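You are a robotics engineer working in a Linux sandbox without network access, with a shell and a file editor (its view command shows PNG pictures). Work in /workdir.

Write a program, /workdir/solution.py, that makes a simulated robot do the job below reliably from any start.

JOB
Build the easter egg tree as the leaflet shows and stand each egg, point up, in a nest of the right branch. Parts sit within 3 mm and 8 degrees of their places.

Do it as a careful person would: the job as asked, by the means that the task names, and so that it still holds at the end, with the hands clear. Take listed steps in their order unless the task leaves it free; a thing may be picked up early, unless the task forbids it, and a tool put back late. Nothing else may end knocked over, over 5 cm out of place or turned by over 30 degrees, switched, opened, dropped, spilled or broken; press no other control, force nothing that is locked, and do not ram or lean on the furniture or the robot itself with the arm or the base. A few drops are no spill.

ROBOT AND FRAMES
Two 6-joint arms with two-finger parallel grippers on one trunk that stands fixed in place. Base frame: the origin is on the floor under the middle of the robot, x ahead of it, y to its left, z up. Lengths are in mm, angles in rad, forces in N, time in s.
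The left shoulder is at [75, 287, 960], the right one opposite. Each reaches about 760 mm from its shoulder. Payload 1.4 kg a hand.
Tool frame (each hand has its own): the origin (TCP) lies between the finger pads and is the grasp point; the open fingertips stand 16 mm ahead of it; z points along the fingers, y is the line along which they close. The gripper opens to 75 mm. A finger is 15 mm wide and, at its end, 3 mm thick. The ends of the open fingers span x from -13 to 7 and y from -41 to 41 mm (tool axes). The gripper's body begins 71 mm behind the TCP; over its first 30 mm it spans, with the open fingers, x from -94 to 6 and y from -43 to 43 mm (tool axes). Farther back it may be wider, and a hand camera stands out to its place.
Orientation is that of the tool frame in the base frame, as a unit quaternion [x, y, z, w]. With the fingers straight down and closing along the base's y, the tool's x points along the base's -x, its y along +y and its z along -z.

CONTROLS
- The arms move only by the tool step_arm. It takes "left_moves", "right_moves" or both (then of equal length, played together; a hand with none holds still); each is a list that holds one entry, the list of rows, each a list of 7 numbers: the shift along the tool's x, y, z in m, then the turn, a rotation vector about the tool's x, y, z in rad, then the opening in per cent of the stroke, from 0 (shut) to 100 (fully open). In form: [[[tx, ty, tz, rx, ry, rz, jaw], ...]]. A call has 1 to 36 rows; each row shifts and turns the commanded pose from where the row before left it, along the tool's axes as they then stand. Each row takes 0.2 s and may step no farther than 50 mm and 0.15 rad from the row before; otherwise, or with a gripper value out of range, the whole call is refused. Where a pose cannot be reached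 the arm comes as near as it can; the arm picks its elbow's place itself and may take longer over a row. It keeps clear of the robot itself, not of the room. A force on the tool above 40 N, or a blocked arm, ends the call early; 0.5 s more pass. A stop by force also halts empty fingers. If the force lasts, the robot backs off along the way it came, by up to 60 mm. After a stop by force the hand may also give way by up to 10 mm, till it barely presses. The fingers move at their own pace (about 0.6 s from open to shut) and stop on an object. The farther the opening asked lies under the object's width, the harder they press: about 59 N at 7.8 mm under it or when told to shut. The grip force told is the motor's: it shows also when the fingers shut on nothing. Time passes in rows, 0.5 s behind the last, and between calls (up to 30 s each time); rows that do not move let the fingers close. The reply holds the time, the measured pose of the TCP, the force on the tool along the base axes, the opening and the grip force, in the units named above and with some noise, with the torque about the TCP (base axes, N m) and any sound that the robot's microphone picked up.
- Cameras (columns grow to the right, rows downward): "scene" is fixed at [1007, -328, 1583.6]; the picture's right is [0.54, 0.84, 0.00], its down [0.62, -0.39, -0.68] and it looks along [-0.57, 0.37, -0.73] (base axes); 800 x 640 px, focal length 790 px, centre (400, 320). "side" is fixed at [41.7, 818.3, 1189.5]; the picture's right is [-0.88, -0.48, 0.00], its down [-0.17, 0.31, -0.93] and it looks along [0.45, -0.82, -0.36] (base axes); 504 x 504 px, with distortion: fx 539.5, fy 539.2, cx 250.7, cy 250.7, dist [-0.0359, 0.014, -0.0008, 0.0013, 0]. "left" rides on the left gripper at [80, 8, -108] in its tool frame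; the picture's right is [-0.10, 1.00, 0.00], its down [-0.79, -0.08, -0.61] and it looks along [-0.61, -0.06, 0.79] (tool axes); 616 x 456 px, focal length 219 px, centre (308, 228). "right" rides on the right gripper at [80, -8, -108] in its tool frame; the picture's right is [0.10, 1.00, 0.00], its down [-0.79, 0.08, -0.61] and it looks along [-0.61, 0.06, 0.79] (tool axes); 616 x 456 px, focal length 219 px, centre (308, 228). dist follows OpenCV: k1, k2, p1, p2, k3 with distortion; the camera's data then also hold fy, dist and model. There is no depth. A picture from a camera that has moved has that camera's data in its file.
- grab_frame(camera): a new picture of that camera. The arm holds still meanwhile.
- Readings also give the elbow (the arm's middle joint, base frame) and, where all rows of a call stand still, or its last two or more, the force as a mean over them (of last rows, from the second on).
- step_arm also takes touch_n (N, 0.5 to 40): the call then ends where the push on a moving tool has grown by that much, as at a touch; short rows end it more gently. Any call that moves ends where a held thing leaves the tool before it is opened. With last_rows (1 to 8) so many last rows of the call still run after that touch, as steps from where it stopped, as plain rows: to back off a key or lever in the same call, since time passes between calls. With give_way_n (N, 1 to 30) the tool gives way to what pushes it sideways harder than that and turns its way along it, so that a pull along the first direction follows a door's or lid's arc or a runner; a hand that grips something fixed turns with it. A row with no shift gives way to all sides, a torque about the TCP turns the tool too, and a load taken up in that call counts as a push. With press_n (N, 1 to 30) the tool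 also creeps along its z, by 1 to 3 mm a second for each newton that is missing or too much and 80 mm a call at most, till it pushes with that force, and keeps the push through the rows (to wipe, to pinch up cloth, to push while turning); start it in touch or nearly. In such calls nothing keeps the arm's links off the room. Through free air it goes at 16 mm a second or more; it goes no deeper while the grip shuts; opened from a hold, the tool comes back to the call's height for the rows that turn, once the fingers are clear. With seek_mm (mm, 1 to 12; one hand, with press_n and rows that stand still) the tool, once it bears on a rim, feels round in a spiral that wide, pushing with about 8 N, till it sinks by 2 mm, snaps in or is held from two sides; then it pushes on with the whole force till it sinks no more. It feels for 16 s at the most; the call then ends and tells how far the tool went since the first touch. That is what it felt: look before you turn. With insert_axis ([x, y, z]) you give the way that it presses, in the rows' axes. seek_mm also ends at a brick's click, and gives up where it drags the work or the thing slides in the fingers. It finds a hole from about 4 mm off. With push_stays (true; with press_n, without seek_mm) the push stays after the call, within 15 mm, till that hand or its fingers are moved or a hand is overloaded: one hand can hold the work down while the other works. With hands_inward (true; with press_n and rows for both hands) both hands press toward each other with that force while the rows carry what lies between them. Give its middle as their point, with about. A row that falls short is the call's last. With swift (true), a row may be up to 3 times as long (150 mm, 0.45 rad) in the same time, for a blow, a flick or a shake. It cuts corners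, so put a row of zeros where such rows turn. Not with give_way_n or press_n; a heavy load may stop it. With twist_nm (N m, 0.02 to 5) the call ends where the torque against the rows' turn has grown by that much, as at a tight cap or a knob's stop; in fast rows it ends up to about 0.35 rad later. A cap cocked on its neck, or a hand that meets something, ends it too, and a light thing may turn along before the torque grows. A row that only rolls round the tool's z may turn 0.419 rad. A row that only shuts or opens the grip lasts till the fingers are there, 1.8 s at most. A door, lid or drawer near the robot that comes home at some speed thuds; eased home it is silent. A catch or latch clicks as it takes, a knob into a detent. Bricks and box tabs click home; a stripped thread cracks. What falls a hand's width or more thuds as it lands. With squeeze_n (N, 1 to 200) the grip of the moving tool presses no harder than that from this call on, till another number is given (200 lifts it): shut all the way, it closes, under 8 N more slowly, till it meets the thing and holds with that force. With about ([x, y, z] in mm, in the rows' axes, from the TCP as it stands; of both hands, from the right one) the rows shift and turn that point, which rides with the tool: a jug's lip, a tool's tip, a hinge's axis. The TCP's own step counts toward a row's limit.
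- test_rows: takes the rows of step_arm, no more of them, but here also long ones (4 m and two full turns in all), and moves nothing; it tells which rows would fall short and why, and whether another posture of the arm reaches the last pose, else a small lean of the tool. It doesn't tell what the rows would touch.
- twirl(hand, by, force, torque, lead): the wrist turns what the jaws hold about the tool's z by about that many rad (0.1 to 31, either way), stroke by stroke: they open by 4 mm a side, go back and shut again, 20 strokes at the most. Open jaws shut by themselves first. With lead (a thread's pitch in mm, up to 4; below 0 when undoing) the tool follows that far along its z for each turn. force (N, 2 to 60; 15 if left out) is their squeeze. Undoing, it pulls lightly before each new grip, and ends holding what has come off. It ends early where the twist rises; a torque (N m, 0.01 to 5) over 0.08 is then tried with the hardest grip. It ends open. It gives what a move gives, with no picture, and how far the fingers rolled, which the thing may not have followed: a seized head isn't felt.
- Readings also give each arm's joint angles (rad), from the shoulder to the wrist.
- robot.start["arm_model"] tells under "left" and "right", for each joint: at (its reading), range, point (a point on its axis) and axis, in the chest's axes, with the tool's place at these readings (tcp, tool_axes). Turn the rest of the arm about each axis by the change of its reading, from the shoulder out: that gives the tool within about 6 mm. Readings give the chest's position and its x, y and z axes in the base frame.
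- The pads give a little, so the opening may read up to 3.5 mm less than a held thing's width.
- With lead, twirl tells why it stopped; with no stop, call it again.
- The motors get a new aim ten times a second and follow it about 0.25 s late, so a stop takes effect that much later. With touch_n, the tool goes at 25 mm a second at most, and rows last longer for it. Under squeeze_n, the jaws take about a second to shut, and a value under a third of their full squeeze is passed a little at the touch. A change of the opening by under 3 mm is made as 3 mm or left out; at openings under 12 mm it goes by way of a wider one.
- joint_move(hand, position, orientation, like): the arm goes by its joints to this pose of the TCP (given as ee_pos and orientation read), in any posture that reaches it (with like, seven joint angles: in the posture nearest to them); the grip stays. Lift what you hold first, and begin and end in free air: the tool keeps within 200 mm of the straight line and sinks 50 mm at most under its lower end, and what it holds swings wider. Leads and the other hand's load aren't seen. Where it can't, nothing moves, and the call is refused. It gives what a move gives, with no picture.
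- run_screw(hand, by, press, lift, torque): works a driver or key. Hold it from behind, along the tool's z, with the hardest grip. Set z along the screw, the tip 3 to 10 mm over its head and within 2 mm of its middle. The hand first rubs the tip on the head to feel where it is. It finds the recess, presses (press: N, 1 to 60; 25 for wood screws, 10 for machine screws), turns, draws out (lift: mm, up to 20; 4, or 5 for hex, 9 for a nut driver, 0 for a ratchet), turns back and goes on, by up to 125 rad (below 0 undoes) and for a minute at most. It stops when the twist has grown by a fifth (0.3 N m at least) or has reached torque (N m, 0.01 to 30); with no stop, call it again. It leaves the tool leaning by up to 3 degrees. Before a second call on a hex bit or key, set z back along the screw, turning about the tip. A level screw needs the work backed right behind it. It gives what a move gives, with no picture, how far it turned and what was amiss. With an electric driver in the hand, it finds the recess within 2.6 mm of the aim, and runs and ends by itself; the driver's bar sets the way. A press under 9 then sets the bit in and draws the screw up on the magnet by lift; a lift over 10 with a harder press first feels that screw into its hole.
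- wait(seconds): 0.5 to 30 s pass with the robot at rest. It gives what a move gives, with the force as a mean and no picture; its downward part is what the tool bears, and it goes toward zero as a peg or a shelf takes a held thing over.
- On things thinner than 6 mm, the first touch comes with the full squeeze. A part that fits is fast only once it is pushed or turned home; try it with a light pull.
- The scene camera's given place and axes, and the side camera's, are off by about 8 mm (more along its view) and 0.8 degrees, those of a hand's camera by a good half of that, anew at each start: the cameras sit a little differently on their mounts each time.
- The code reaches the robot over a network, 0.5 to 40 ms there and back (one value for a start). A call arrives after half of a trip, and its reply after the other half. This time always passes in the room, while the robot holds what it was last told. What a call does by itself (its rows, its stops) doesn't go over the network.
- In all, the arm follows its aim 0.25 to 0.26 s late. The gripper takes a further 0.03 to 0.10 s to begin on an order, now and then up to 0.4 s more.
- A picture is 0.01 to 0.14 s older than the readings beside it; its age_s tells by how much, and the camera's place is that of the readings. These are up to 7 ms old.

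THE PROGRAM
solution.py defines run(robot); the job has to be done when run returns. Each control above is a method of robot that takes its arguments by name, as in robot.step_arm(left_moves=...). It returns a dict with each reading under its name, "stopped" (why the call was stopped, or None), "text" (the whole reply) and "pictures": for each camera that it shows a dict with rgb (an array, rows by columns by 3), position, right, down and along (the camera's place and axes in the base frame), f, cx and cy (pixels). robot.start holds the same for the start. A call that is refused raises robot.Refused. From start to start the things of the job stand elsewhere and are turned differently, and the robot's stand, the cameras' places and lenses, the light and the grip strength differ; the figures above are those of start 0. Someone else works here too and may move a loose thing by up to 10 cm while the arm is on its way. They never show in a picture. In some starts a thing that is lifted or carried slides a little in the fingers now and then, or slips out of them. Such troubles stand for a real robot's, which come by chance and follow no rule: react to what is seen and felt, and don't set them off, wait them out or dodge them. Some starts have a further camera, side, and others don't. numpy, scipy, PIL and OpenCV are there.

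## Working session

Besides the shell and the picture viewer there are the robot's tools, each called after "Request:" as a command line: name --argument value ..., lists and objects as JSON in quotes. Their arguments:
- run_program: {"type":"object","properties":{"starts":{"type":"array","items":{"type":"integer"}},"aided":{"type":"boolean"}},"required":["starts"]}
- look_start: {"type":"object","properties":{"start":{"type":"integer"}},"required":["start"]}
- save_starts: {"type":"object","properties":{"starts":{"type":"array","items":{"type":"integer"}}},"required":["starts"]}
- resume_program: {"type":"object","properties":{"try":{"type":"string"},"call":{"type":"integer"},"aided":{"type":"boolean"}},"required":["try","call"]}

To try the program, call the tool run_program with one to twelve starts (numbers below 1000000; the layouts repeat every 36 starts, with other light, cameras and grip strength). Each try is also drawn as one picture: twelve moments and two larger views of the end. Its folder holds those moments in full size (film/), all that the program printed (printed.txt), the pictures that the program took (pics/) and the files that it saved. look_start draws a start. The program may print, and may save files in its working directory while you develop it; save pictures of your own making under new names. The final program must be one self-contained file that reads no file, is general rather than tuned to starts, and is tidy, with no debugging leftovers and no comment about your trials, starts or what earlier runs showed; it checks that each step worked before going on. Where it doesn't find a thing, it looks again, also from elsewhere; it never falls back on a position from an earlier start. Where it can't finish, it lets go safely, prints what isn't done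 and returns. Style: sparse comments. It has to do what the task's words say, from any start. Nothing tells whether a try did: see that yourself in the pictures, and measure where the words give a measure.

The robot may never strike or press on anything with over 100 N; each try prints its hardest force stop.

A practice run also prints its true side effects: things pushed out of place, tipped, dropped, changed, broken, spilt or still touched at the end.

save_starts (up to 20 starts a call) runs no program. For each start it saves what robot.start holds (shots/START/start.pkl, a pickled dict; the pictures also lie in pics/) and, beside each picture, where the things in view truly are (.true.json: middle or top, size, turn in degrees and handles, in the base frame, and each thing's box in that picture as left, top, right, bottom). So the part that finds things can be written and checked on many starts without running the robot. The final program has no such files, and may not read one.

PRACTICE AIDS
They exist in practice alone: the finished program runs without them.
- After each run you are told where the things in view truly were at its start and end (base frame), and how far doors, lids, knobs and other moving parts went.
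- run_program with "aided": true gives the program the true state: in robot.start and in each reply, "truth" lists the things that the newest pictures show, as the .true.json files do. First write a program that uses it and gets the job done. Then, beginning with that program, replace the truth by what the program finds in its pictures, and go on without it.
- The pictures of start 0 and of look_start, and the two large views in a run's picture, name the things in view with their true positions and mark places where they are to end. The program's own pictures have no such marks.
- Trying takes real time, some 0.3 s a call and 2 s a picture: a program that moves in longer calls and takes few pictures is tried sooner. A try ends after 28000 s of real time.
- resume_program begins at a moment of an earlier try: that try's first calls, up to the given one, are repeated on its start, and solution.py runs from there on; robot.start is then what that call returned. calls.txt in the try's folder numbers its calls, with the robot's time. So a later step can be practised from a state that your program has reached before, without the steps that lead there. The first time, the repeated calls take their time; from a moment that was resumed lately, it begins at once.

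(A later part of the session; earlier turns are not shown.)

```bash
cd /workdir && cat src/d_arm.py src/e_plan.py
```

```text
# ---------------------------------------------------------------- arms

class Mishap(Exception):
    """A step did not go as it should."""


UPPER, FORE, WRIST, BEND, TCP = 264.0, 252.24, 74.0, 0.24017, np.array([44.0, 0.0, 166.3])
LOWEST = np.array([-2.3, -1.45, 0.44, -1.47, -1.47, -1.97])
HIGHEST = np.array([2.3, 1.97, 2.95, 1.47, 1.47, 1.97])
PLAY = np.array([3.0, 1.0, 0.7, 0.8, 2.0, 1.3]) / 1000
STROKE, SQUEEZE = 75.0, 20


def links(q):
    """The middles of the shoulder, the elbow and both wrist joints, from the arm's foot."""
    pitch = np.cumsum(q[1:4]) - (0, BEND, 0)
    out = 20 + np.r_[0, np.cumsum((UPPER, FORE, WRIST) * np.sin(pitch))]
    return np.c_[out * np.cos(q[0]), out * np.sin(q[0]), np.r_[0, np.cumsum((UPPER, FORE, WRIST) * np.cos(pitch))]]


def forward(q):
    R = turn(2, q[0]) @ turn(1, q[1] + q[2] + q[3]) @ turn(0, q[4]) @ turn(2, q[5])
    return pose(links(q)[3] + R @ TCP, R)


def inverse(T):
    wrist = T[:3, 3] - T[:3, :3] @ TCP
    swing = np.arctan2(wrist[1], wrist[0])
    M = turn(2, swing).T @ T[:3, :3]
    pitch = np.arctan2(M[0, 2], M[2, 2]) % (2 * np.pi)
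    out, up = np.hypot(wrist[0], wrist[1]) - 20 - WRIST * np.sin(pitch), wrist[2] - WRIST * np.cos(pitch)
    bend = np.arccos(np.clip((out ** 2 + up ** 2 - UPPER ** 2 - FORE ** 2) / (2 * UPPER * FORE), -1, 1))
    lift = np.arctan2(out, up) - np.arctan2(FORE * np.sin(bend), UPPER + FORE * np.cos(bend))
    return np.array([swing, lift, bend + BEND, pitch - lift - bend - BEND,
                     -np.arcsin(np.clip(M[1, 2], -1, 1)), np.arctan2(M[1, 0], M[1, 1])])


def load(q):
    """Roughly, the weight's lever on each joint."""
    levers = 0.62 * np.sin(np.cumsum(q[1:4]))
    return np.r_[0, np.cumsum(levers[::-1])[::-1], 0.4 * np.sin(q[4]) * np.cos(q[1:4].sum()), 0]


def slopes(f, x):
    """How the pose f(x) moves, in its own axes, with each element of x."""
    back = inv(f(x))
    return np.array([twist(back @ f(x + d)) for d in 1e-5 * np.eye(len(x))]).T / 1e-5


@cache
def hand_balls(opening):
    """Balls (x, y, z, radius) that fill out the hand, in the tool's axes."""
    z = np.array([15.5, 9, 1, -8, -18, -28, -38, -49, -60])
    backs, thicks = np.interp(-z, (-16, 11, 37, 60), (-7, -26, -47, -92)), np.interp(-z, (-16, 11, 37, 60), (3, 7, 17, 24))
    balls = [(x, side * (opening / 2 + y), c, np.interp(-c, (0, 60), (0, 4)))
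             for c, back, thick in zip(z, backs, thicks) for x in np.linspace(back, 6.5, int((6.5 - back) / 11) + 2)
             for side in (-1, 1) for y in (0, thick)]
    balls += [(x, y, -79, 10) for x in np.linspace(-86, -2, 7) for y in np.linspace(-35, 35, 6)]
    balls += [(-44, 0, c, 32) for c in (-105, -125, -145, -170)] + [(-82, 0, -98, 17)]
    return np.array(balls + [(x, 0, -120, 13) for x in range(-5, 75, 15)] + [(86, y, -116, 17) for y in (-7, 7)])


class Arm:
    """One arm: its readings, a running estimate of how they differ from the truth, and its moves."""

    def __init__(self, robot, name):
        self.robot, self.name, self.sign = robot, name, 1 if name == 'right' else -1
        self.foot = pose((60, -300 * self.sign, 960))
        self.read(robot.start)
        self.command, self.jaw, self.side, self.held = self.told, STROKE, np.zeros(6), None
        self.lag = np.array([(-7, -28, -22, -19, -13, -13), (6, 22, 16, 16, 11, 12)]) / 1000
        picture = robot.start['pictures'].get(name) or robot.grab_frame(camera=name)['pictures'][name]
        axes = Rotation.from_matrix(np.c_[picture['right'], picture['down'], picture['along']]).as_matrix()
        self.mount = inv(self.told) @ pose(picture['position'], axes)
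        # Joint offsets, joint sag, the foot's pose and the camera mount's pose.
        self.bias = np.zeros(24)
        self.doubt = np.diag(np.r_[0.015, 0.02, 0.02, 0.05, 0.04, 0.04, [0.012] * 6,
                                   np.repeat([8, 0.012, 3.5, 0.008], 3)] ** 2)
        self.eye, self.tone = Body(np.eye(4)), None
        self.hand = Thing('hand', inv(self.mount), (4, 4, 4, 0.3, 0.3, 0.3), self.eye)
        self.predict()
        self.home = self.joints(pose((340, -250 * self.sign, 970), downward(0, 5 * DEG)))
        self.park = self.joints(pose((280, -460 * self.sign, 970), downward(-0.5 * self.sign, 0)))

    def read(self, reply):
        self.reply, self.opening = reply, reply[self.name + '_grip_width']
        self.told = pose(reply[self.name + '_ee_pos'], Rotation.from_quat(reply[self.name + '_orientation']).as_matrix())
        j = reply[self.name + '_joint angles']
        q = np.array([self.sign * j[0], j[1], j[3], j[4], self.sign * (j[5] - np.pi / 2), self.sign * j[6]])
        scale = np.repeat([10, 1400], 3)
        J, off = slopes(forward, q) * scale[:, None], twist(inv(self.foot @ forward(q)) @ self.told) * scale
        self.q = q + np.linalg.solve(J.T @ J + 1e6 * np.eye(6), J.T @ off)

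    def eye_at(self, q, side, bias):
        true = q + bias[:6] + bias[6:12] * load(q) - PLAY * side
        return self.foot @ screw(bias[12:18]) @ forward(true) @ self.mount @ screw(bias[18:])

    def predict(self):
        self.eye.local = self.expected = self.eye_at(self.q, self.side, self.bias)
        self.H = slopes(lambda bias: self.eye_at(self.q, self.side, bias), self.bias)
        self.eye.cov = self.spread = self.H @ self.doubt @ self.H.T + np.diag(np.repeat([0.1, 3e-4], 3) ** 2)
        self.before = self.foot @ screw(self.bias[12:18])
        self.after = self.mount @ screw(self.bias[18:]) @ self.hand.local
        self.hand.solids = hand_shape(self.opening)

    def learn(self):
        """Take the camera's pose as fitted to a picture into the estimate."""
        seen, cov = self.eye.local, self.eye.cov
        gain = self.doubt @ self.H.T @ np.linalg.inv(self.spread)
        for _ in range(2):
            self.bias = self.bias + gain @ twist(inv(self.eye_at(self.q, self.side, self.bias)) @ seen)
        self.doubt = self.doubt - gain @ (self.spread - cov) @ gain.T
        self.predict()

    def tool(self, q, side=0):
        return self.before @ forward(q + self.bias[:6] + self.bias[6:12] * load(q) - PLAY * side) @ self.after

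    def joints(self, T, side=0):
        """The readings at which the tool is truly at T, or None if it cannot get there."""
        q = inverse(inv(self.before) @ T @ inv(self.after)) - self.bias[:6] + PLAY * side
        q = q - self.bias[6:12] * load(q)
        return q if (q > LOWEST).all() and (q < HIGHEST).all() and q[2] + self.bias[2] > 0.3 else None

    def balls(self, q, hand):
        """Balls that fill out the arm at q, with the given ones in its hand."""
        joints = apply(self.foot, links(q))
        motor = joints[3] - turn(2, q[0]) @ turn(1, q[1:4].sum()) @ (62, 0, 0)
        limbs = np.concatenate([np.linspace(a, b, n) for a, b, n in zip(joints, joints[1:], (5, 7, 2))] + [[motor]])[2:]
        return np.r_[np.c_[apply(self.tool(q), hand[:, :3]), hand[:, 3]], np.c_[limbs, np.full(len(limbs), 42)]]

    def send(self, aims, rest, **options):
        """Command the joint angles one after the other, then hold still for `rest` rows."""
        rows, jaw = [], float(np.clip(self.jaw / STROKE * 100, 0, 100))
        for aim in aims:
            goal = self.foot @ forward(aim)
            whole = twist(inv(self.command) @ goal)
            for left in range(int(max(np.linalg.norm(whole[:3]) / 48, np.linalg.norm(whole[3:]) / 0.145)) + 1, 0, -1):
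                d = twist(inv(self.command) @ goal) / left
                self.command = self.command @ screw(d)
                rows.append([*map(float, d[:3] / 1000), *map(float, d[3:]), jaw])
        rows += [[0, 0, 0, 0, 0, 0, jaw]] * rest
        start = self.q
        for i in range(0, len(rows), 36):
            reply = self.robot.step_arm(**{self.name + '_moves': [rows[i:i + 36]]}, **options)
            trouble = reply['stopped'] or next((key for key in reply if 'out of reach' in key), None)
            self.read(reply)
            if trouble:
                self.restart()
                break
            if self.held and self.opening < 8:
                trouble = f'the {self.held.kind} is lost'
                break
        self.doubt[:6, :6] += np.eye(6) * (0.004 ** 2 * np.linalg.norm(self.q - start) + 0.0003 ** 2)
        self.predict()
        if trouble:
            raise Mishap(f'the {self.name} arm stopped: {trouble}')

    def restart(self):
        """After a stop, make the commanded pose a known one again."""
        self.command = shifted(self.told, UP * 3)
        try:
            self.robot.joint_move(hand=self.name, position=self.command[:3, 3].tolist(), like=list(self.reply[self.name + '_joint angles']),
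                                  orientation=Rotation.from_matrix(self.command[:3, :3]).as_quat().tolist())
        except self.robot.Refused:
            self.command = self.told
        self.read(self.robot.wait(seconds=0.5))

    def follow(self, route, pace=42, ease=False):
        """Go through the joint angles of the route, at `pace` mm a row, commanding ahead by the joints' friction.

        With ease, the commands end in the middle of the friction, where no joint creeps on.
        """
        aims, q, run = [], self.q, np.zeros(6)
        for goal in route:
            d = twist(inv(forward(q)) @ forward(goal))
            count = int(max(np.linalg.norm(d[:3]) / pace, np.linalg.norm(d[3:]) / 0.12, abs(goal - q).max() / 0.15)) + 1
            step = (goal - q) / count
            for _ in range(count):
                q, run = q + step, np.where(step * run > 0, run + step, step)
                self.side = np.clip(self.side + step / 0.003, -1, 1)
                aims.append(q + self.lag.mean(0) + self.side * (self.lag[1] - self.lag[0]) / 2)
        pushed = aims[-1]
        self.send(aims + ([pushed, pushed, q + self.lag.mean(0)] if ease else []), 0 if ease else 2)
        for i in np.flatnonzero((abs(run) > 0.009) & (abs(self.q - q) < 0.02)):
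            self.lag[int(run[i] > 0), i] += 0.4 * (q[i] - self.q[i])

    def line(self, T, pace=14):
        """Take the tool straight to T."""
        start = self.hand.T
        d = twist(inv(start) @ T)
        count = int(np.linalg.norm(d[:3]) / 25) + 1
        route = [self.joints(start @ screw(d * (k + 1) / count)) for k in range(count)]
        if route[-1] is None:
            raise Mishap(f'the {self.name} arm cannot reach')
        self.follow([q for q in route if q is not None], pace)

    def run_up(self, away):
        """A small step in all joints, enough to free each from its friction, that moves the tool about by `away`."""
        J = self.hand.T[:3, :3] @ slopes(self.tool, self.q)[:3]
        least, plain = np.array([9, 20, 16, 16, 15, 15]) / 1000, np.linalg.pinv(J) @ away
        steps = [signs * np.maximum(least, signs * plain) for signs in map(np.array, product((-1, 1), repeat=6))]
        return min((step for step in steps if step[1] < 0), key=lambda step: np.linalg.norm(J @ step - away))

    def hit(self, T, away):
        """Back off and come to T, so that every joint ends moving and lands alike each time."""
        back = self.run_up(away)
        q = self.joints(T, -np.sign(back))
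        if q is None:
            raise Mishap(f'the {self.name} arm cannot reach')
        self.follow([q + back, q + back, q + back / 2, q], 40, ease=True)

    def dip(self, angle):
        """Lower the arm by the shoulder alone; friction holds the other joints where they are."""
        aim = self.q + self.lag.mean(0)
        aim[1] = self.q[1] + self.lag[1, 1]
        self.side[1] = 1
        self.send([aim + np.eye(6)[1] * angle * k / 3 for k in (1, 2, 3)], 2)

    def grip(self, opening):
        self.jaw = opening
        self.send([], 1 if opening else 3, squeeze_n=SQUEEZE)


# ---------------------------------------------------------------- planning

CEILING, LEVERS = 1040, np.array([450, 450, 330, 220, 160, 90])
FINGER = np.array([(6.5, 16), (-7, 16), (-26, -11)])


def downward(swing, tilt):
    """The fingers pointing down, then tilted about their closing line (below 0: the camera goes low) and swung round."""
    return turn(2, swing) @ np.diag([-1.0, 1, -1]) @ turn(1, tilt)


def apart(a, b):
    return cdist(a[:, :3], b[:, :3]) - a[:, 3:] - b[:, 3]


class Room:
    """What is in the way: the solids of some things, and some balls."""

    def __init__(self, things, balls=np.zeros((0, 4))):
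        placed = [(thing.T, solid) for thing in things for solid in thing.solids]
        self.bounds = np.array([[*apply(T, solid.centre), solid.radius] for T, solid in placed])
        self.planes, self.balls = [solid.planes @ inv(T) for T, solid in placed], balls

    def gap(self, balls, least=25.0):
        near = apart(self.bounds, balls) < least
        for i in np.flatnonzero(near.any(1)):
            some, planes = balls[near[i]], self.planes[i]
            least = min(least, ((some[:, :3] @ planes[:, :3].T + planes[:, 3]).max(1) - some[:, 3]).min())
        return apart(self.balls, balls).min(initial=least)


def surroundings(board):
    """The table, the leaflet's stand behind the board, the robot's own platform and the layer that loose parts lie in."""
    def fixture(points, parent):
        thing = Thing('fixture', np.eye(4), np.ones(6))
        thing.parent, thing.solids = parent, [Solid(points, 'grip', UNSEEN)]
        return thing

    return (fixture(box((-260, 600), (-900, 900), (-60, -12)), board),
            fixture(slab([(195, -12), (330, 255), (600, 255), (600, -12)], 450), board),
            fixture(box((-300, 188), (-418, 418), (808, 884)), None),
            fixture(box((-230, 200), (-550, 550), (0, 58)), board))


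def part_balls(kind, T):
    return np.c_[apply(T, skin(kind)[0][::2]), np.ones(len(skin(kind)[0][::2]))]


def grasps(kind, T, ways):
    """Ways to hold a part that rests at T, in families that come to the same where it may be set down in `ways` turns.

    A hold gives the tool's pose in the part's axes, the point and width between the pads, and a roll for picking.
    """
    lying, rolls, families = lean(T) > 0.8, (0,), {}
    swings, tilts = np.arange(0, 360, 360 / max(ways, 24)) * DEG, range(-90, 36, 10 if ways < 30 else 5)
    if kind in REACH:
        height, clear, width, swings, rolls = 7, 2.5, 24.6, (0, np.pi), (0, -6, 6, -11, 11)
    elif kind == 'bird':
        height, clear, width, swings = (50.5, 0, 57, (np.pi / 2, -np.pi / 2)) if lying else (14, 3.5, 27, (0, np.pi))
    else:
        height, clear, width = (21, 6, 27) if kind == 'trunk piece' else (24.5, 14.5, 42)
        if lying:
            swings = np.arctan2(T[2, 1], T[2, 0]) + np.array([0, np.pi])
    if lying:
        tilts = [sign * tilt for sign in (-1, 1) for tilt in (35, 42, 48, 55, 62, 75, 90, 105, 120)]
    points = apply(T, np.concatenate([solid.points for solid in SHAPES[kind]]))
    above = apply(T, (0, 0, height))[2] - points[:, 2].min()
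    for swing, tilt, roll in product(swings, tilts, rolls):
        R, depth = downward(swing, tilt * DEG), 3
        for M, spare in ((T[:3, :3] @ R, above - 2.5 - abs(roll) * DEG * 20), (R, height - clear)):
            if M[2, 2] < -0.45:
                depth = max(depth, ((-FINGER @ M[2, ::2]).max() - spare) / -M[2, 2])
        grasp = SimpleNamespace(T=pose(UP * height - R[:, 2] * min(depth, 14), R), point=UP * height, width=width, roll=roll * DEG)
        families.setdefault((tilt, round(grasp.T[2, 3], 1), round(swing / DEG + 0.01) % (360 // ways)), []).append(grasp)
    return list(families.values())


def rolled(T, grasp):
    """The tool's pose for picking a part that rests at T."""
    return T @ pose(grasp.point) @ pose(R=turn(0, grasp.roll)) @ pose(-grasp.point) @ grasp.T


def strain(q):
    """A cost for postures near the ends of the joints' ranges."""
    return np.inf if q is None else (np.maximum(0.2 - np.minimum(q - LOWEST, HIGHEST - q), 0) ** 2).sum() * 60


class Rater:
    """Rates the tool's poses at a place and straight above it, by the arm's posture and the room round the hand."""

    def __init__(self, things, supports):
        self.room, self.floor, self.known = Room([thing for thing in things if thing not in supports]), Room(supports), {}

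    def __call__(self, arm, T, opening, lift, least=0):
        key = arm, opening, lift, (np.rint(T[:3] * [50, 50, 50, 2] + 0.01) + 0.0).tobytes()
            self.known[key] = self.rate(arm, T, hand_balls(opening), lift, least)

    def rate(self, arm, T, hand, lift, least):
        postures, cost = [arm.joints(shifted(T, UP * up)) for up in (0, lift)], 0
        if postures[0] is None or postures[1] is None:
            return np.inf
        for q in (*postures, np.mean(postures, 0)):
            balls = arm.balls(q, hand)
            gap = min(self.room.gap(balls, 14), self.floor.gap(balls[balls[:, 3] > 5], 14))
            if gap < least + 3 or self.floor.gap(balls, 0) < least:
                return np.inf
            cost = max(cost, strain(q) + ((14 - gap) / 4) ** 2 + q[4] ** 2 / 2)
        over = arm.joints(shifted(T, UP * (lift + 40)))
        roofed = over is not None and self.room.gap(arm.balls(over, hand), 8) < 8
        return cost + 5 * roofed + (T[2, 0] + 0.2) ** 2 * 2 + max(q[0] * arm.sign, 0)


def route(arm, goal, room, hand, effort):
    """Joint angles, one a row, that take the arm to the goal well clear of the room but for both ends; or None."""
    rng, ends = np.random.default_rng(0), [(balls, room.gap(balls)) for balls in (arm.balls(q, hand) for q in (arm.q, goal))]
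    front = np.flatnonzero(hand[:, 3] < 2)

    def free(q):
        balls = arm.balls(q, hand)
        margin = min([20] + [gap - 1 + 0.15 * max(np.linalg.norm((balls - end)[front], axis=1).max() - 35, 0) for end, gap in ends])
        return balls[0, 2] < CEILING and room.gap(balls, margin) >= margin

    def between(a, b, step):
        return np.linspace(a, b, int(np.linalg.norm(arm.balls(a, hand) - arm.balls(b, hand), axis=1).max() / step) + 2)[1:]

    def grow(tree, aim):
        """Lengthen the tree's nearest path toward the aim as far as it is free."""
        path = min(tree, key=lambda path: np.linalg.norm((path[-1] - aim) * LEVERS))
        way = list(takewhile(free, between(path[-1], aim, 8)))
        if way:
            tree.append(path + way[-1:])
        return way and way[-1]

    trees, aim = ([[arm.q]], [[goal]]), goal
    for turn_no in range(effort):
        near, far = trees[turn_no % 2], trees[1 - turn_no % 2]
        reached = [] if aim is None else grow(near, aim)
        if len(reached) and np.array_equal(grow(far, reached), reached):
            break
        if rng.random() < 0.6:
            step = rng.normal(size=3) * rng.choice([10, 40]) + UP * rng.choice([20, 70])
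            aim = arm.joints(shifted(arm.tool(far[rng.integers(len(far))][-1]), step))
        else:
            aim = np.clip(rng.dirichlet([1, 1, 1]) @ [arm.q, goal, arm.home] + rng.normal(size=6) * 0.3, LOWEST, HIGHEST)
    else:
        return None
    corners = trees[0][-1] + trees[1][-1][::-1]
    marks, q, rows = [q for a, b in zip(corners, corners[1:]) for q in between(a, b, 30)], arm.q, []
    while marks:
        k = next((k for k in range(len(marks) - 1, 0, -1) if all(map(free, between(q, marks[k], 8)[::-1]))), 0)
        spent = 0
        for q in between(q, marks[k], 4):
            spent += 4 / np.clip(1.6 * room.gap(arm.balls(q, hand)), 8, 40)
            if spent >= 0.9:
                rows, spent = rows + [q], 0
        marks, rows = marks[k + 1:], rows + [q]
    return rows


def vantages(arm, target, worth):
    """Postures with the target in the camera's view, the best first: near, and with a line of sight of high worth."""
    found = []
    for bearing, out, up, aside, tilt in product(range(0, 360, 30), (70, 120, 180, 260), (40, 90, 150), (0, -35, 35, -70, 70), (0, -20, -40)):
        T = pose(target + turn(2, bearing * DEG) @ (-out, 0, up), downward((bearing + aside) * DEG, tilt * DEG))
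        camera = T @ arm.mount
        x, y, z = apply(inv(camera), target)
        if abs(x) < 0.95 * z and -0.7 * z < y < 0.45 * z and T[2, 3] < 1030:
            q, ray = arm.joints(T), target - camera[:3, 3]
            if strain(q) < 1:
                found.append(((worth(unit(ray)) if worth else 1) * 200 / max(np.linalg.norm(ray), 190) - 0.06 * np.linalg.norm(q - arm.q), q))
    return [q for _, q in sorted(found, key=lambda pair: -pair[0])]
```

```bash
cd /workdir && cat src/f_job.py
```

```text
# ---------------------------------------------------------------- the job

BOARD_LEVEL, NEST_FLOOR = 752.0, 4.0
STACK = ['trunk piece', 'long branch', 'trunk piece', 'middle branch', 'trunk piece', 'short branch', 'bird']
EGGS = {'red egg': 'long branch', 'blue egg': 'middle branch', 'yellow egg': 'short branch'}
PARTS = ['foot', *REACH, *EGGS, *EGGS, 'trunk piece', 'trunk piece', 'trunk piece', 'bird']
SYMMETRY = {'trunk piece': 4, 'bird': 1, **dict.fromkeys(REACH, 2)}
PEGS = {'peg': (FOOT_TOP, 42.0), 'trunk piece': (TRUNK_TOP, 62.0)}
HOVER, SLACK = 30, 10


def opening_for(grasp):
    return min(grasp.width + 18, STROKE)


def middle(part):
    return apply(part.T, skin(part.kind)[0].mean(0))


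class Site:
    """Where a part is to sit: a pose on a base, which the part enters from `depth` above, in any of `ways` turns."""

    def __init__(self, base, local, depth, ways, supports):
        self.base, self.local, self.depth, self.ways, self.supports = base, local, depth, ways, supports
        self.lift = depth + (9 if base.kind in REACH else 22)

    def at(self, way=0, up=0):
        return self.base.T @ self.local @ upright(UP * up, way * 2 * np.pi / self.ways)

    def near(self, part):
        return np.linalg.norm(middle(part) - apply(self.at(), skin(part.kind)[0].mean(0))) < 22

    def holds(self, part, lenience=1.0):
        off = inv(self.at()) @ part.T
        turned = max(lean(off), abs(wrap(heading(off), 2 * np.pi / self.ways)))
        return np.linalg.norm(apply(off, UP * 15) - UP * 15) < 2.6 * lenience and turned < 5.5 * DEG * lenience


class Job:
    def __init__(self, robot):
        self.robot, self.arms = robot, [Arm(robot, 'left'), Arm(robot, 'right')]
        self.board = Thing('board', upright((450, 0, BOARD_LEVEL)), np.ones(6))
        self.table, self.leaflet, self.platform, self.layer = surroundings(self.board)
        self.parts, self.tree, self.sites, self.rings, self.leads, self.views = [], [], {}, [], [], []

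    @property
    def things(self):
        return [self.board, self.platform] + self.parts + [arm.hand for arm in self.arms]

    def other(self, arm):
        return self.arms[arm is self.arms[0]]

    def holder(self):
        return next((arm for arm in self.arms if arm.held), None)

    def loose(self, kind):
        return [part for part in self.parts if part.kind == kind and part not in self.tree]

    def missing(self):
        return list((Counter(PARTS) - Counter(part.kind for part in self.parts)).elements())

    def forget(self, part):
        """Give up a part's place as known; it is the first where the part will be sought."""
        self.parts.remove(part)
        self.tree = [other for other in self.tree if other is not part]
        self.leads.append(part)
        part.put(shifted(part.T, UP * (BOARD_LEVEL + 20 - middle(part)[2])), np.ones(6))
        for arm in self.arms:
            arm.held = None if arm.held is part else arm.held

    # Looking

    def snap(self, arms):
        self.views = [View(self.robot.grab_frame(camera=arm.name)['pictures'][arm.name], arm.eye) for arm in arms]
        return self.views

    def look(self, arms):
        """Fit the cameras, the hands and the parts to new pictures. Returns the share of each outline that is borne out."""
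        still = [self.board] + [part for part in self.parts if not any(part is arm.held for arm in self.arms)]
        for arm, view in zip(arms, self.snap(arms)):
            arm.tone = view.balance(self.things, arm.tone)
            for reaches in ((12, 6), (30, 20, 12, 6)):
                refine([view], self.things, [arm.eye], reaches, still)
                if np.mean((view.last.weight > 0.05) & (abs(view.last.miss) < 1.5)) > 0.45:
                    break
                arm.predict()
            arm.eye.cov, arm.eye.rest = arm.spread, arm.expected
        for part in self.parts:
            part.loosen((0.2, 0.2, 0.03, 0.03, 0.03, 0.3 * (part.kind not in EGGS)))
        wanted = self.parts + [arm.hand for arm in arms]
        seen = refine(self.views, self.things, [arm.eye for arm in arms] + wanted, (7, 4, 2.5, 1.5), [self.board] + wanted)
        for arm in arms:
            arm.learn()
        for thing, (pixels, alike) in zip(self.things, sum(view.likeness(self.things) for view in self.views)):
            movable = thing in still[1:] and (thing not in self.tree or thing.kind in EGGS or thing.kind == 'bird')
            if movable and pixels > 40 and alike < 0.25 * pixels and seen[thing][1] < 0.5:
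                self.forget(thing)
        return {thing: share for thing, (_, share) in seen.items()}

    def spots(self):
        """Points on the board and on the table round it where a part may rest."""
        cells = np.mgrid[-220:191:4, -540:541:4].reshape(2, -1).T
        return apply(self.board.T, np.c_[cells, np.where((abs(cells) < (150, 370)).all(1), 0, -12)])

    def search(self, arms):
        """Seek the missing parts in the newest pictures."""
        for kind in self.missing():
            part = find(self.views, self.things, kind, self.spots())
            if not part:
                continue
            self.parts.append(part)
            if kind == 'foot':
                self.tree = [part, Thing('peg', upright(part.T[:3, 3], heading(self.board.T)), (1, 1, 0.3, 0.1, 0.1, 5), part)]
                self.parts.append(self.tree[1])
            share = refine(self.views, self.things, [arm.eye for arm in arms] + self.parts, (5, 3, 1.5))[part][1]
            if share < 0.7 and any(lead.kind == kind for lead in self.leads):
                fit_widely(self.views, self.things, part, part.T[:3, :3], (8, 4, 5, 6, 5, 4))
        self.leads = [lead for lead in self.leads if lead.kind in self.missing()]

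    def survey(self):
        for arm in self.arms:
            arm.follow([arm.home])
        told = np.array([arm.eye.T[:3, 3] for arm in self.arms])
        for arm, view in zip(self.arms, self.snap(self.arms)):
            T, arm.tone = find_board(view, BOARD_LEVEL)
            if arm is self.arms[0]:
                self.board.local = T
            arm.eye.local = self.board.T @ inv(T) @ arm.eye.T
            arm.eye.loosen((15, 15, 0, 0, 0, 2))
            view.balance(self.things, arm.tone)
            refine([view], self.things, [arm.eye], (30, 20, 12, 6, 3, 2), [self.board])
            arm.tone = view.balance(self.things, arm.tone)
            refine([view], self.things, [arm.hand], (16, 10, 5, 2), [arm.hand])
        # Lay the scene where both cameras are nearest to their readings.
        seen = np.array([arm.eye.T[:3, 3] for arm in self.arms])
        yaw = np.angle(complex(*(told[0] - told[1])[:2]) / complex(*(seen[0] - seen[1])[:2]))
        shift = upright(told.mean(0) * (1, 1, 0), yaw) @ pose(-seen.mean(0) * (1, 1, 0))
        for body in [self.board] + [arm.eye for arm in self.arms]:
            body.local = shift @ body.local
        self.search(self.arms)
        for arm in self.arms:
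            arm.learn()

    def examine(self, target, worth):
        """Look at a place from near by, with the arm on its side if it can, and seek the missing parts there."""
        for arm in sorted(self.arms, key=lambda arm: np.linalg.norm(arm.foot[:3, 3] - target)):
            if self.watch(arm, target, worth):
                self.look([arm])
                return self.search([arm])

    def seek(self):
        """Look where the missing parts were last, then at one place after another and from two sides, until all are found."""
        for lead in list(self.leads):
            if lead in self.leads:
                along, side = lead.T[:3, 0], lead.T[:3, 1]
                self.examine(middle(lead), lambda ray: abs(ray @ side) if lead.kind == 'bird' else -ray[2] * (1.2 - abs(ray @ along)))
        for (x, y), axis in product([(0, -280), (0, 280), (0, 0), (-120, -120), (-120, 120), (0, -420), (0, 420)], (1, 0)):
            if self.missing():
                self.examine(apply(self.board.T, (x, y, 20)), lambda ray: abs(ray[axis]) + 0.2)

    # Moving

    def load(self, arm):
        hand = hand_balls(max(arm.opening, arm.jaw))
        return np.r_[hand, part_balls(arm.held.kind, inv(arm.hand.T) @ arm.held.T)] if arm.held else hand

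    def obstacles(self, but):
        return [self.board, self.table, self.leaflet, self.platform] + [part for part in self.parts if part is not but]

    def room(self, arm, more=np.zeros((0, 4))):
        """What is in the arm's way: while a part is missing, that is the whole layer that it may lie in."""
        other = self.other(arm)
        balls = np.r_[other.balls(other.q, self.load(other)), more] + (0, 0, 0, 12)
        return Room(self.obstacles(arm.held) + [self.layer] * bool(self.missing()), balls)

    def travel(self, arm, goal):
        """Go to a posture by a free way, with the other arm parked if it bars it."""
        if goal is None:
            raise Mishap(f'the {arm.name} arm cannot reach')
        other, hand = self.other(arm), self.load(arm)
        barred = apart(self.room(arm).balls, arm.balls(goal, hand)).min() < 15
        way = None if barred else route(arm, goal, self.room(arm), hand, 200)
        if way is None and abs(other.q - other.park).max() > 0.1:
            aside = route(other, other.park, self.room(other), self.load(other), 1500)
            if aside:
                other.follow(aside)
        way = way or route(arm, goal, self.room(arm), hand, 1500)
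        if way is None:
            raise Mishap(f'no free way for the {arm.name} arm')
        arm.follow(way)

    def watch(self, arm, target, worth=None, keep_off=np.zeros((0, 4))):
        """Bring the arm's camera to a place with a clear view of the target."""
        room, hand, other, tries = self.room(arm, keep_off), self.load(arm), self.other(arm), 0
        points = target + np.array(box((-12, 12), (-12, 12), (-10, 14)))
        for q in vantages(arm, target, worth):
            if room.gap(arm.balls(q, hand)) < 22:
                continue
            fingers = Thing('hand', arm.tool(q), np.ones(6))
            fingers.solids, eye = arm.hand.solids, (fingers.T @ arm.mount)[:3, 3]
            depth = cast(self.parts + [self.platform, other.hand, fingers], eye, unit(points - eye))[0]
            if (depth < np.linalg.norm(points - eye, axis=1) - 45).sum() > 1:
                continue
            way, tries = route(arm, q, self.room(arm), hand, 150), tries + 1
            if way:
                arm.follow(way)
            if way or tries == 4:
                return bool(way)
        return False

    # Choosing holds

    def best_move(self, kind, start, site, picking, placing):
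        """The easiest hold that takes a part from the pose `start` to the site, and its pose there."""
        best, goals = SimpleNamespace(cost=np.inf), [site.at(way) for way in range(site.ways)]
        for arm, family in product(self.arms, grasps(kind, start, site.ways)):
            tools = [goal @ family[0].T for goal in goals]
            costs = [placing(arm, tool, family[0].width + SLACK, site.lift) for tool in tools]
            for grasp in family if min(costs) < best.cost else ():
                cost = min(costs) + picking(arm, rolled(start, grasp), opening_for(grasp), HOVER) + (grasp.roll / 0.15) ** 2
                if cost < best.cost:
                    best = SimpleNamespace(cost=cost, arm=arm, grasp=grasp, site=site, end=tools[np.argmin(costs)] @ inv(grasp.T))
        return best

    def nests(self, branches, eggs):
        """The nests of these branches that hold none of these eggs."""
        sites = [Site(branch, pose((side * REACH[branch.kind], 0, NEST_FLOOR)), NEST_TOP - NEST_FLOOR, 72, [branch])
                 for branch in self.tree if branch.kind in branches for side in (-1, 1)]
        return [site for site in sites if not any(site.near(egg) for egg in eggs if egg.kind in EGGS)]

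    def stands(self, part, lying, near):
        """Free places to put a part down and take a new hold, the nearest first."""
        rest, yaws = np.eye(4), (0, 90) if part.kind in REACH else (0, 90, 180, 270) if part.kind == 'bird' else (0,)
        if lying:
            rest, yaws = upright((0, 0, 0), -np.arctan2(part.T[1, 2], part.T[0, 2])) @ pose(R=part.T[:3, :3]), range(0, 360, 45)
            points = apply(rest, skin(part.kind)[0])
            rest = shifted(rest, -np.r_[points.mean(0)[:2], points[:, 2].min()])
        in_ring = part.kind in EGGS and not lying
        places = self.rings if in_ring else [(x, y, 0) for x in (-100, -30, 40, 105) for y in range(-330, 331, 55)]
        room, found = Room([thing for thing in self.parts if thing is not part]), []
        for p, yaw in product(sorted(places, key=lambda p: np.linalg.norm(apply(self.board.T, p) - near)), yaws):
            local = upright(p, yaw * DEG) @ rest
            on_board = part_balls(part.kind, local)[:, :3]
            ringed = not in_ring and self.rings and cdist(self.rings, on_board).min() < 35
            if (abs(on_board[:, :2]) < (140, 360)).all() and not ringed and room.gap(part_balls(part.kind, self.board.T @ local)) > 14:
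                ways = 1 if lying or part.kind == 'bird' else 2 if part.kind in REACH else 24
                found.append(Site(self.board, local, 8 * in_ring, ways, []))
        return found

    def rater(self, part, supports):
        return Rater(self.obstacles(part), [self.board, self.table, *supports])

    def plan(self, part, site):
        """The next move of a part toward its site: straight there, or to where a better hold can be taken."""
        @cache
        def rater(*supports):
            return self.rater(part, supports)

        def move(start, supports, goal):
            return self.best_move(part.kind, start, goal, rater(*supports), rater(*goal.supports))

        under, halfway = part.chain()[1:], (part.T[:3, 3] + site.base.T[:3, 3]) / 2
        best, stands = move(part.T, under, site), self.stands(part, False, halfway)
        nests = [nest for nest in self.nests(REACH, self.parts) if not np.allclose(nest.at(), site.at())] * (part.kind in EGGS)
        for stand in nests + stands[:12]:
            if best.cost < 7:
                return best
            first = move(part.T, under, stand)
            if first.cost + 3 < best.cost and not stand.near(part):
                first.cost += 3 + move(first.end, stand.supports, site).cost
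                best = min(best, first, key=lambda option: option.cost)
        for stand in self.stands(part, True, halfway)[:48] if lean(part.T) > 0.8 else ():
            if best.cost < 18:
                break
            first = move(part.T, under, stand)
            if first.cost + 10 < best.cost:
                first.cost += 10 + min((move(first.end, [], goal).cost for goal in stands[:12:3]), default=np.inf)
                best = min(best, first, key=lambda option: option.cost)
        return best

    # Handling

    def confirm(self, arm, part, least):
        """Look at a part that is about to be taken: someone may have moved it."""
        if self.look([arm])[part] < least and part in self.parts:
            self.forget(part)
        if part not in self.parts:
            raise Mishap(f'the {part.kind} is not where it was')

    def pick(self, part, move, least):
        arm, grasp, start = move.arm, move.grasp, part.T
        planned, lying, arm.jaw = rolled(start, grasp), lean(start) > 0.8, opening_for(grasp)
        self.travel(arm, arm.joints(shifted(planned, UP * HOVER)))
        part.loosen((3, 3, 0, 0, 0, 0 if part.kind in EGGS and not lying else 5))
        self.confirm(arm, part, least)
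        if part.kind == 'trunk piece':
            fit_spin(self.views, self.things, part, (1, 1, 0.3, 10, 10, 10) if lying else (1, 1, 0.1, 0.3, 0.3, 10))
        options = [other for family in grasps(part.kind, part.T, move.site.ways) for other in family if other.roll == grasp.roll]
        grasp = min(options, key=lambda other: np.linalg.norm(rolled(part.T, other)[:3, :3] - planned[:3, :3]))
        if not np.isfinite(self.easiest_way(arm, part, move.site, grasp.T, grasp.width)[0]):
            raise Mishap(f'the {part.kind} is turned otherwise than it seemed')
        arm.line(rolled(part.T, grasp))
        for _ in range(4):
            self.confirm(arm, part, least - 0.15)
            off = rolled(part.T, grasp)[:3, 3] - arm.hand.T[:3, 3]
            if abs(off @ arm.hand.T[:3, 1]) < 2 and abs(off[2]) < 1.8 and np.linalg.norm(off) < 3:
                break
            arm.hit(rolled(part.T, grasp), UP * 8)
        arm.grip(0)
        if not grasp.width - 3.5 < arm.opening < grasp.width + 2:
            arm.grip(opening_for(grasp))
            self.forget(part)
            raise Mishap(f'no hold on the {part.kind}')
        if part.kind in EGGS and not lying and not part.parent:
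            place = apply(inv(self.board.T), start[:3, 3]) * (1, 1, 0)
            self.rings = [ring for ring in self.rings if np.linalg.norm(ring - place) > 20] + [place]
        # The pads square the part up and bring it to the middle between them.
        tool, point = arm.hand.T, apply(part.T, grasp.point)
        squared = part.T @ pose(grasp.point, turn(0, grasp.roll)) @ pose(-grasp.point)
        part.put(shifted(squared, -tool[:3, 1] * apply(inv(tool), point)[1]), (1, 1, 2 if grasp.roll else 0.4, 2, 2, 3))
        arm.held = part
        self.look([arm])
        part.put(part.T, (0.3, 0.3, 0.3, 1, 1, 1), arm.eye)
        arm.line(shifted(arm.hand.T, UP * HOVER))

    def tool_for(self, arm, T):
        return T @ inv(arm.held.T) @ arm.hand.T

    def track(self, arms, slide):
        """Look, allowing for the held part having slid by about `slide` mm, and try wider if it does not fit."""
        arm, part = arms[0], arms[0].held
        part.loosen(np.array([1, 1, 1.5, 1.7, 1.7, 1.7]) * slide)
        if self.look(arms)[part] < (0.45 if part.kind == 'bird' else 0.65):
            fit_widely(self.views, self.things, part, arm.hand.T[:3, :3], (5, 0.5, 6, 2, 12, 2))

    def entry_miss(self, arm, tip):
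        """How far beside the tip the shoulder alone would bring the held part's socket; its height; the shoulder's way."""
        mouth = arm.held.T[:3, 3]
        arc = np.cross(arm.before[:3, :3] @ turn(2, arm.q[0])[:, 1], mouth - apply(arm.foot, links(arm.q)[0]))
        height = mouth[2] - tip[2, 3]
        return abs((mouth - arc * height / arc[2] - tip[:3, 3]) @ tip[:3, :2]).max(), height, arc / arc[2], -arc[2]

    def enter(self, arms, site, way):
        """Line the held part's socket up with the peg and lower it over the tip, trying round about if it stands on it."""
        arm = arms[0]
        for offset in [(0, 0), (0, 0), (0.8, 0.8), (-0.8, -0.8), (0.8, -0.8), (-0.8, 0.8)]:
            def tip():
                return site.at(way, site.depth) @ pose((*offset, 0))

            for attempt in range(14):
                arm.hit(self.tool_for(arm, shifted(tip(), 3.5 * self.entry_miss(arm, tip())[2])), UP * 9)
                if self.entry_miss(arm, tip())[0] < 0.7 + 0.04 * attempt or attempt % 5 == 4:
                    self.track(arms, 0.1)
                    if self.entry_miss(arm, tip())[0] < 0.55 + 0.04 * attempt:
                        break
            miss, height, _, lever = self.entry_miss(arm, tip())
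            if miss < 2.5:
                arm.dip((height + 5) / lever)
                for _ in range(2):
                    if self.entry_miss(arm, tip())[1] > -3:
                        arm.line(self.tool_for(arm, shifted(tip(), -7 * UP)), 5)
                if self.entry_miss(arm, tip())[1] < -3:
                    self.track(arms, 1)
                    if self.entry_miss(arm, tip())[1] < -2:
                        return
            arm.line(self.tool_for(arm, shifted(tip(), 10 * UP)))
            self.track(arms, 1)
        raise Mishap(f'the {arm.held.kind} does not go on to the peg')

    def easiest_way(self, arm, part, site, hold, width):
        rate = self.rater(part, site.supports)
        return min((rate(arm, site.at(way) @ hold, round(width + SLACK), site.lift, -2), way) for way in range(site.ways))

    def way_into(self, arm, site):
        cost, way = self.easiest_way(arm, arm.held, site, inv(arm.held.T) @ arm.hand.T, arm.opening)
        return way if np.isfinite(cost) else None

    def put(self, arm, site):
        """Seat the held part in the site, let go and see how it sits."""
        part, other, arms = arm.held, self.other(arm), [arm]
        for _ in range(3):
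            way = self.way_into(arm, site)
            if way is None:
                raise Mishap(f'the {part.kind} is held awkwardly')
            tool = self.tool_for(arm, site.at(way))
            self.travel(arm, arm.joints(shifted(tool, UP * site.lift)))
            if site.base is not self.board and len(arms) == 1:
                target = site.at(way, site.depth)[:3, 3]
                across = unit((target - arm.eye.T[:3, 3]) * (1, 1, 0))
                if self.watch(other, target, lambda ray: np.linalg.norm(np.cross(ray, across)), arm.balls(arm.joints(tool), self.load(arm))):
                    arms.append(other)
            self.track(arms, 1.5)
            slid = twist(inv(tool) @ self.tool_for(arm, site.at(way)))
            if np.linalg.norm(slid[:3]) < 5 and np.linalg.norm(slid[3:]) < 6 * DEG:
                break
        if site.base.kind in PEGS:
            arm.line(self.tool_for(arm, site.at(way, site.depth + 10)))
            self.track(arms, 0.3)
            self.enter(arms, site, way)
        elif site.depth:
            arm.line(self.tool_for(arm, site.at(way, site.depth)))
            self.track(arms, 0.3)
            for _ in range(4):
                arm.hit(self.tool_for(arm, site.at(way, 5)), UP * 8)
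                if np.linalg.norm((part.T - site.at(way))[:2, 3]) < 1.2:
                    break
        for extra in (0.5, -0.5, -2):
            arm.line(self.tool_for(arm, site.at(way, extra)), 8)
            self.track(arms, 0.7)
            if (part.T - site.at(way))[2, 3] < 2:
                break
        arm.grip(arm.opening + SLACK)
        goal, held = site.at(way), part.T
        part.put(pose(np.r_[held[:2, 3], goal[2, 3]], (held if part.kind in EGGS else goal)[:3, :3]), (1, 1, 1.5, 3, 3, 3),
                 None if site.base is self.board else site.base)
        arm.held = None
        arm.line(shifted(arm.hand.T, UP * site.lift))
        for thing in self.tree[2:]:
            thing.loosen((0.3, 0.3, 0.3, 0.7, 0.7, 0.7))
        if self.look(arms)[part] < 0.55 and part in self.parts:
            if fit_widely(self.views, self.things, part, np.eye(3), (4, 4, 8, 8, 8, 5)) < 0.4:
                self.forget(part)

    def set_down(self, arm):
        """Put the held part on the board: upright if the hold allows it, else as it comes."""
        here = arm.held.T[:3, 3]
        for stand in self.stands(arm.held, False, here)[:24] + self.stands(arm.held, True, here):
            if self.way_into(arm, stand) is not None:
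                return self.put(arm, stand)
        raise Mishap(f'there is no place to put the {arm.held.kind} down')

    def advance(self, kind, site, attempt):
        """Make one move toward having a part of this kind in the site."""
        if self.holder():
            self.track([self.holder()], 1.5)
            return self.set_down(self.holder())
        if kind == 'bird' and attempt == 0:
            for bird in self.loose(kind):
                self.forget(bird)
        if kind in self.missing() or self.leads:
            self.seek()
        parts = [part for part in self.loose(kind) if site.near(part)] or self.loose(kind)
        if not parts:
            raise Mishap(f'the {kind} is not to be found')
        move, part = min(((self.plan(part, site), part) for part in parts), key=lambda pair: pair[0].cost)
        if not np.isfinite(move.cost):
            self.forget(part)
            raise Mishap(f'no hold takes the {kind} to its place')
        self.pick(part, move, (0.45 if kind == 'bird' else 0.6) - 0.04 * attempt)
        self.put(move.arm, move.site)

    def fill(self, kind, site):
        for attempt in range(12):
            try:
                self.advance(kind, site, attempt)
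            except Mishap as trouble:
                print(trouble)
            arm = self.holder()
            if arm and arm.opening < 8:
                self.forget(arm.held)
            for part in self.loose(kind):
                if not self.holder() and site.holds(part, 1 + 0.1 * attempt):
                    self.tree.append(part)
                    self.sites[part] = site
                    return
        raise Mishap(f'the {kind} is not in its place')

    def next_step(self):
        """The kind of part that the leaflet asks for next and its site, or None when all are there."""
        stack = [part for part in self.tree[1:] if part.kind not in EGGS]
        if len(stack) <= len(STACK):
            kind, owner = STACK[len(stack) - 1], [part for part in stack if part.kind in PEGS][-1]
            seat = PEGS[owner.kind][0] + BAR_TOP * (stack[-1] is not owner)
            square = heading(inv(owner.T) @ self.board.T)
            yaw = square - wrap(square, np.pi / 2) + np.clip(wrap(square, np.pi / 2), -2 * DEG, 2 * DEG)
            yaw += np.pi / 2 * (kind in ('long branch', 'short branch'))
            under = [part for part in self.tree if part.kind not in EGGS][-2:]
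            return kind, Site(owner, upright(UP * seat, yaw), PEGS[owner.kind][1] - seat, SYMMETRY[kind], under)
        for kind, branch in EGGS.items():
            # The nest that is harder to reach goes first, while the other can still serve for a change of hold.
            supply = np.mean([egg.T[:3, 3] for egg in self.parts if egg.kind == kind] or [UP], 0) * (0, 1, 1)
            for site in sorted(self.nests([branch], self.tree), key=lambda site: -np.linalg.norm(site.at()[:3, 3] - supply)):
                return kind, site
        return None

    def inspect(self):
        """Look the tree over from both sides; an egg or the bird that does not sit right counts as loose again."""
        arms = [arm for arm in self.arms if self.watch(arm, self.tree[0].T[:3, 3] + UP * 130, lambda ray: abs(ray[1]))]
        tops = [part for part in self.tree if part.kind in EGGS or part.kind == 'bird']
        for part in tops:
            part.loosen((1, 1, 1, 3, 3, 0))
        if arms:
            self.look(arms)
        self.tree = [part for part in self.tree if part not in tops or self.sites[part].holds(part, 1.4)]

    def build(self):
        self.survey()
        self.seek()
        if not self.tree:
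            raise Mishap('the foot is not to be found')
        for _ in range(24):
            if not self.next_step():
                self.inspect()
            if not self.next_step():
                return
            self.fill(*self.next_step())
        raise Mishap('not all parts stay in their places')

    def withdraw(self):
        for arm in self.arms:
            try:
                if arm.held:
                    self.set_down(arm)
                self.travel(arm, arm.park)
            except Mishap as trouble:
                print(trouble)


def run(robot):
    job = Job(robot)
    try:
        job.build()
    except Mishap as trouble:
        print(f'Not done: {trouble}. Not on the tree:', ', '.join((Counter(PARTS) - Counter(part.kind for part in job.tree)).elements()))
    job.withdraw()
```

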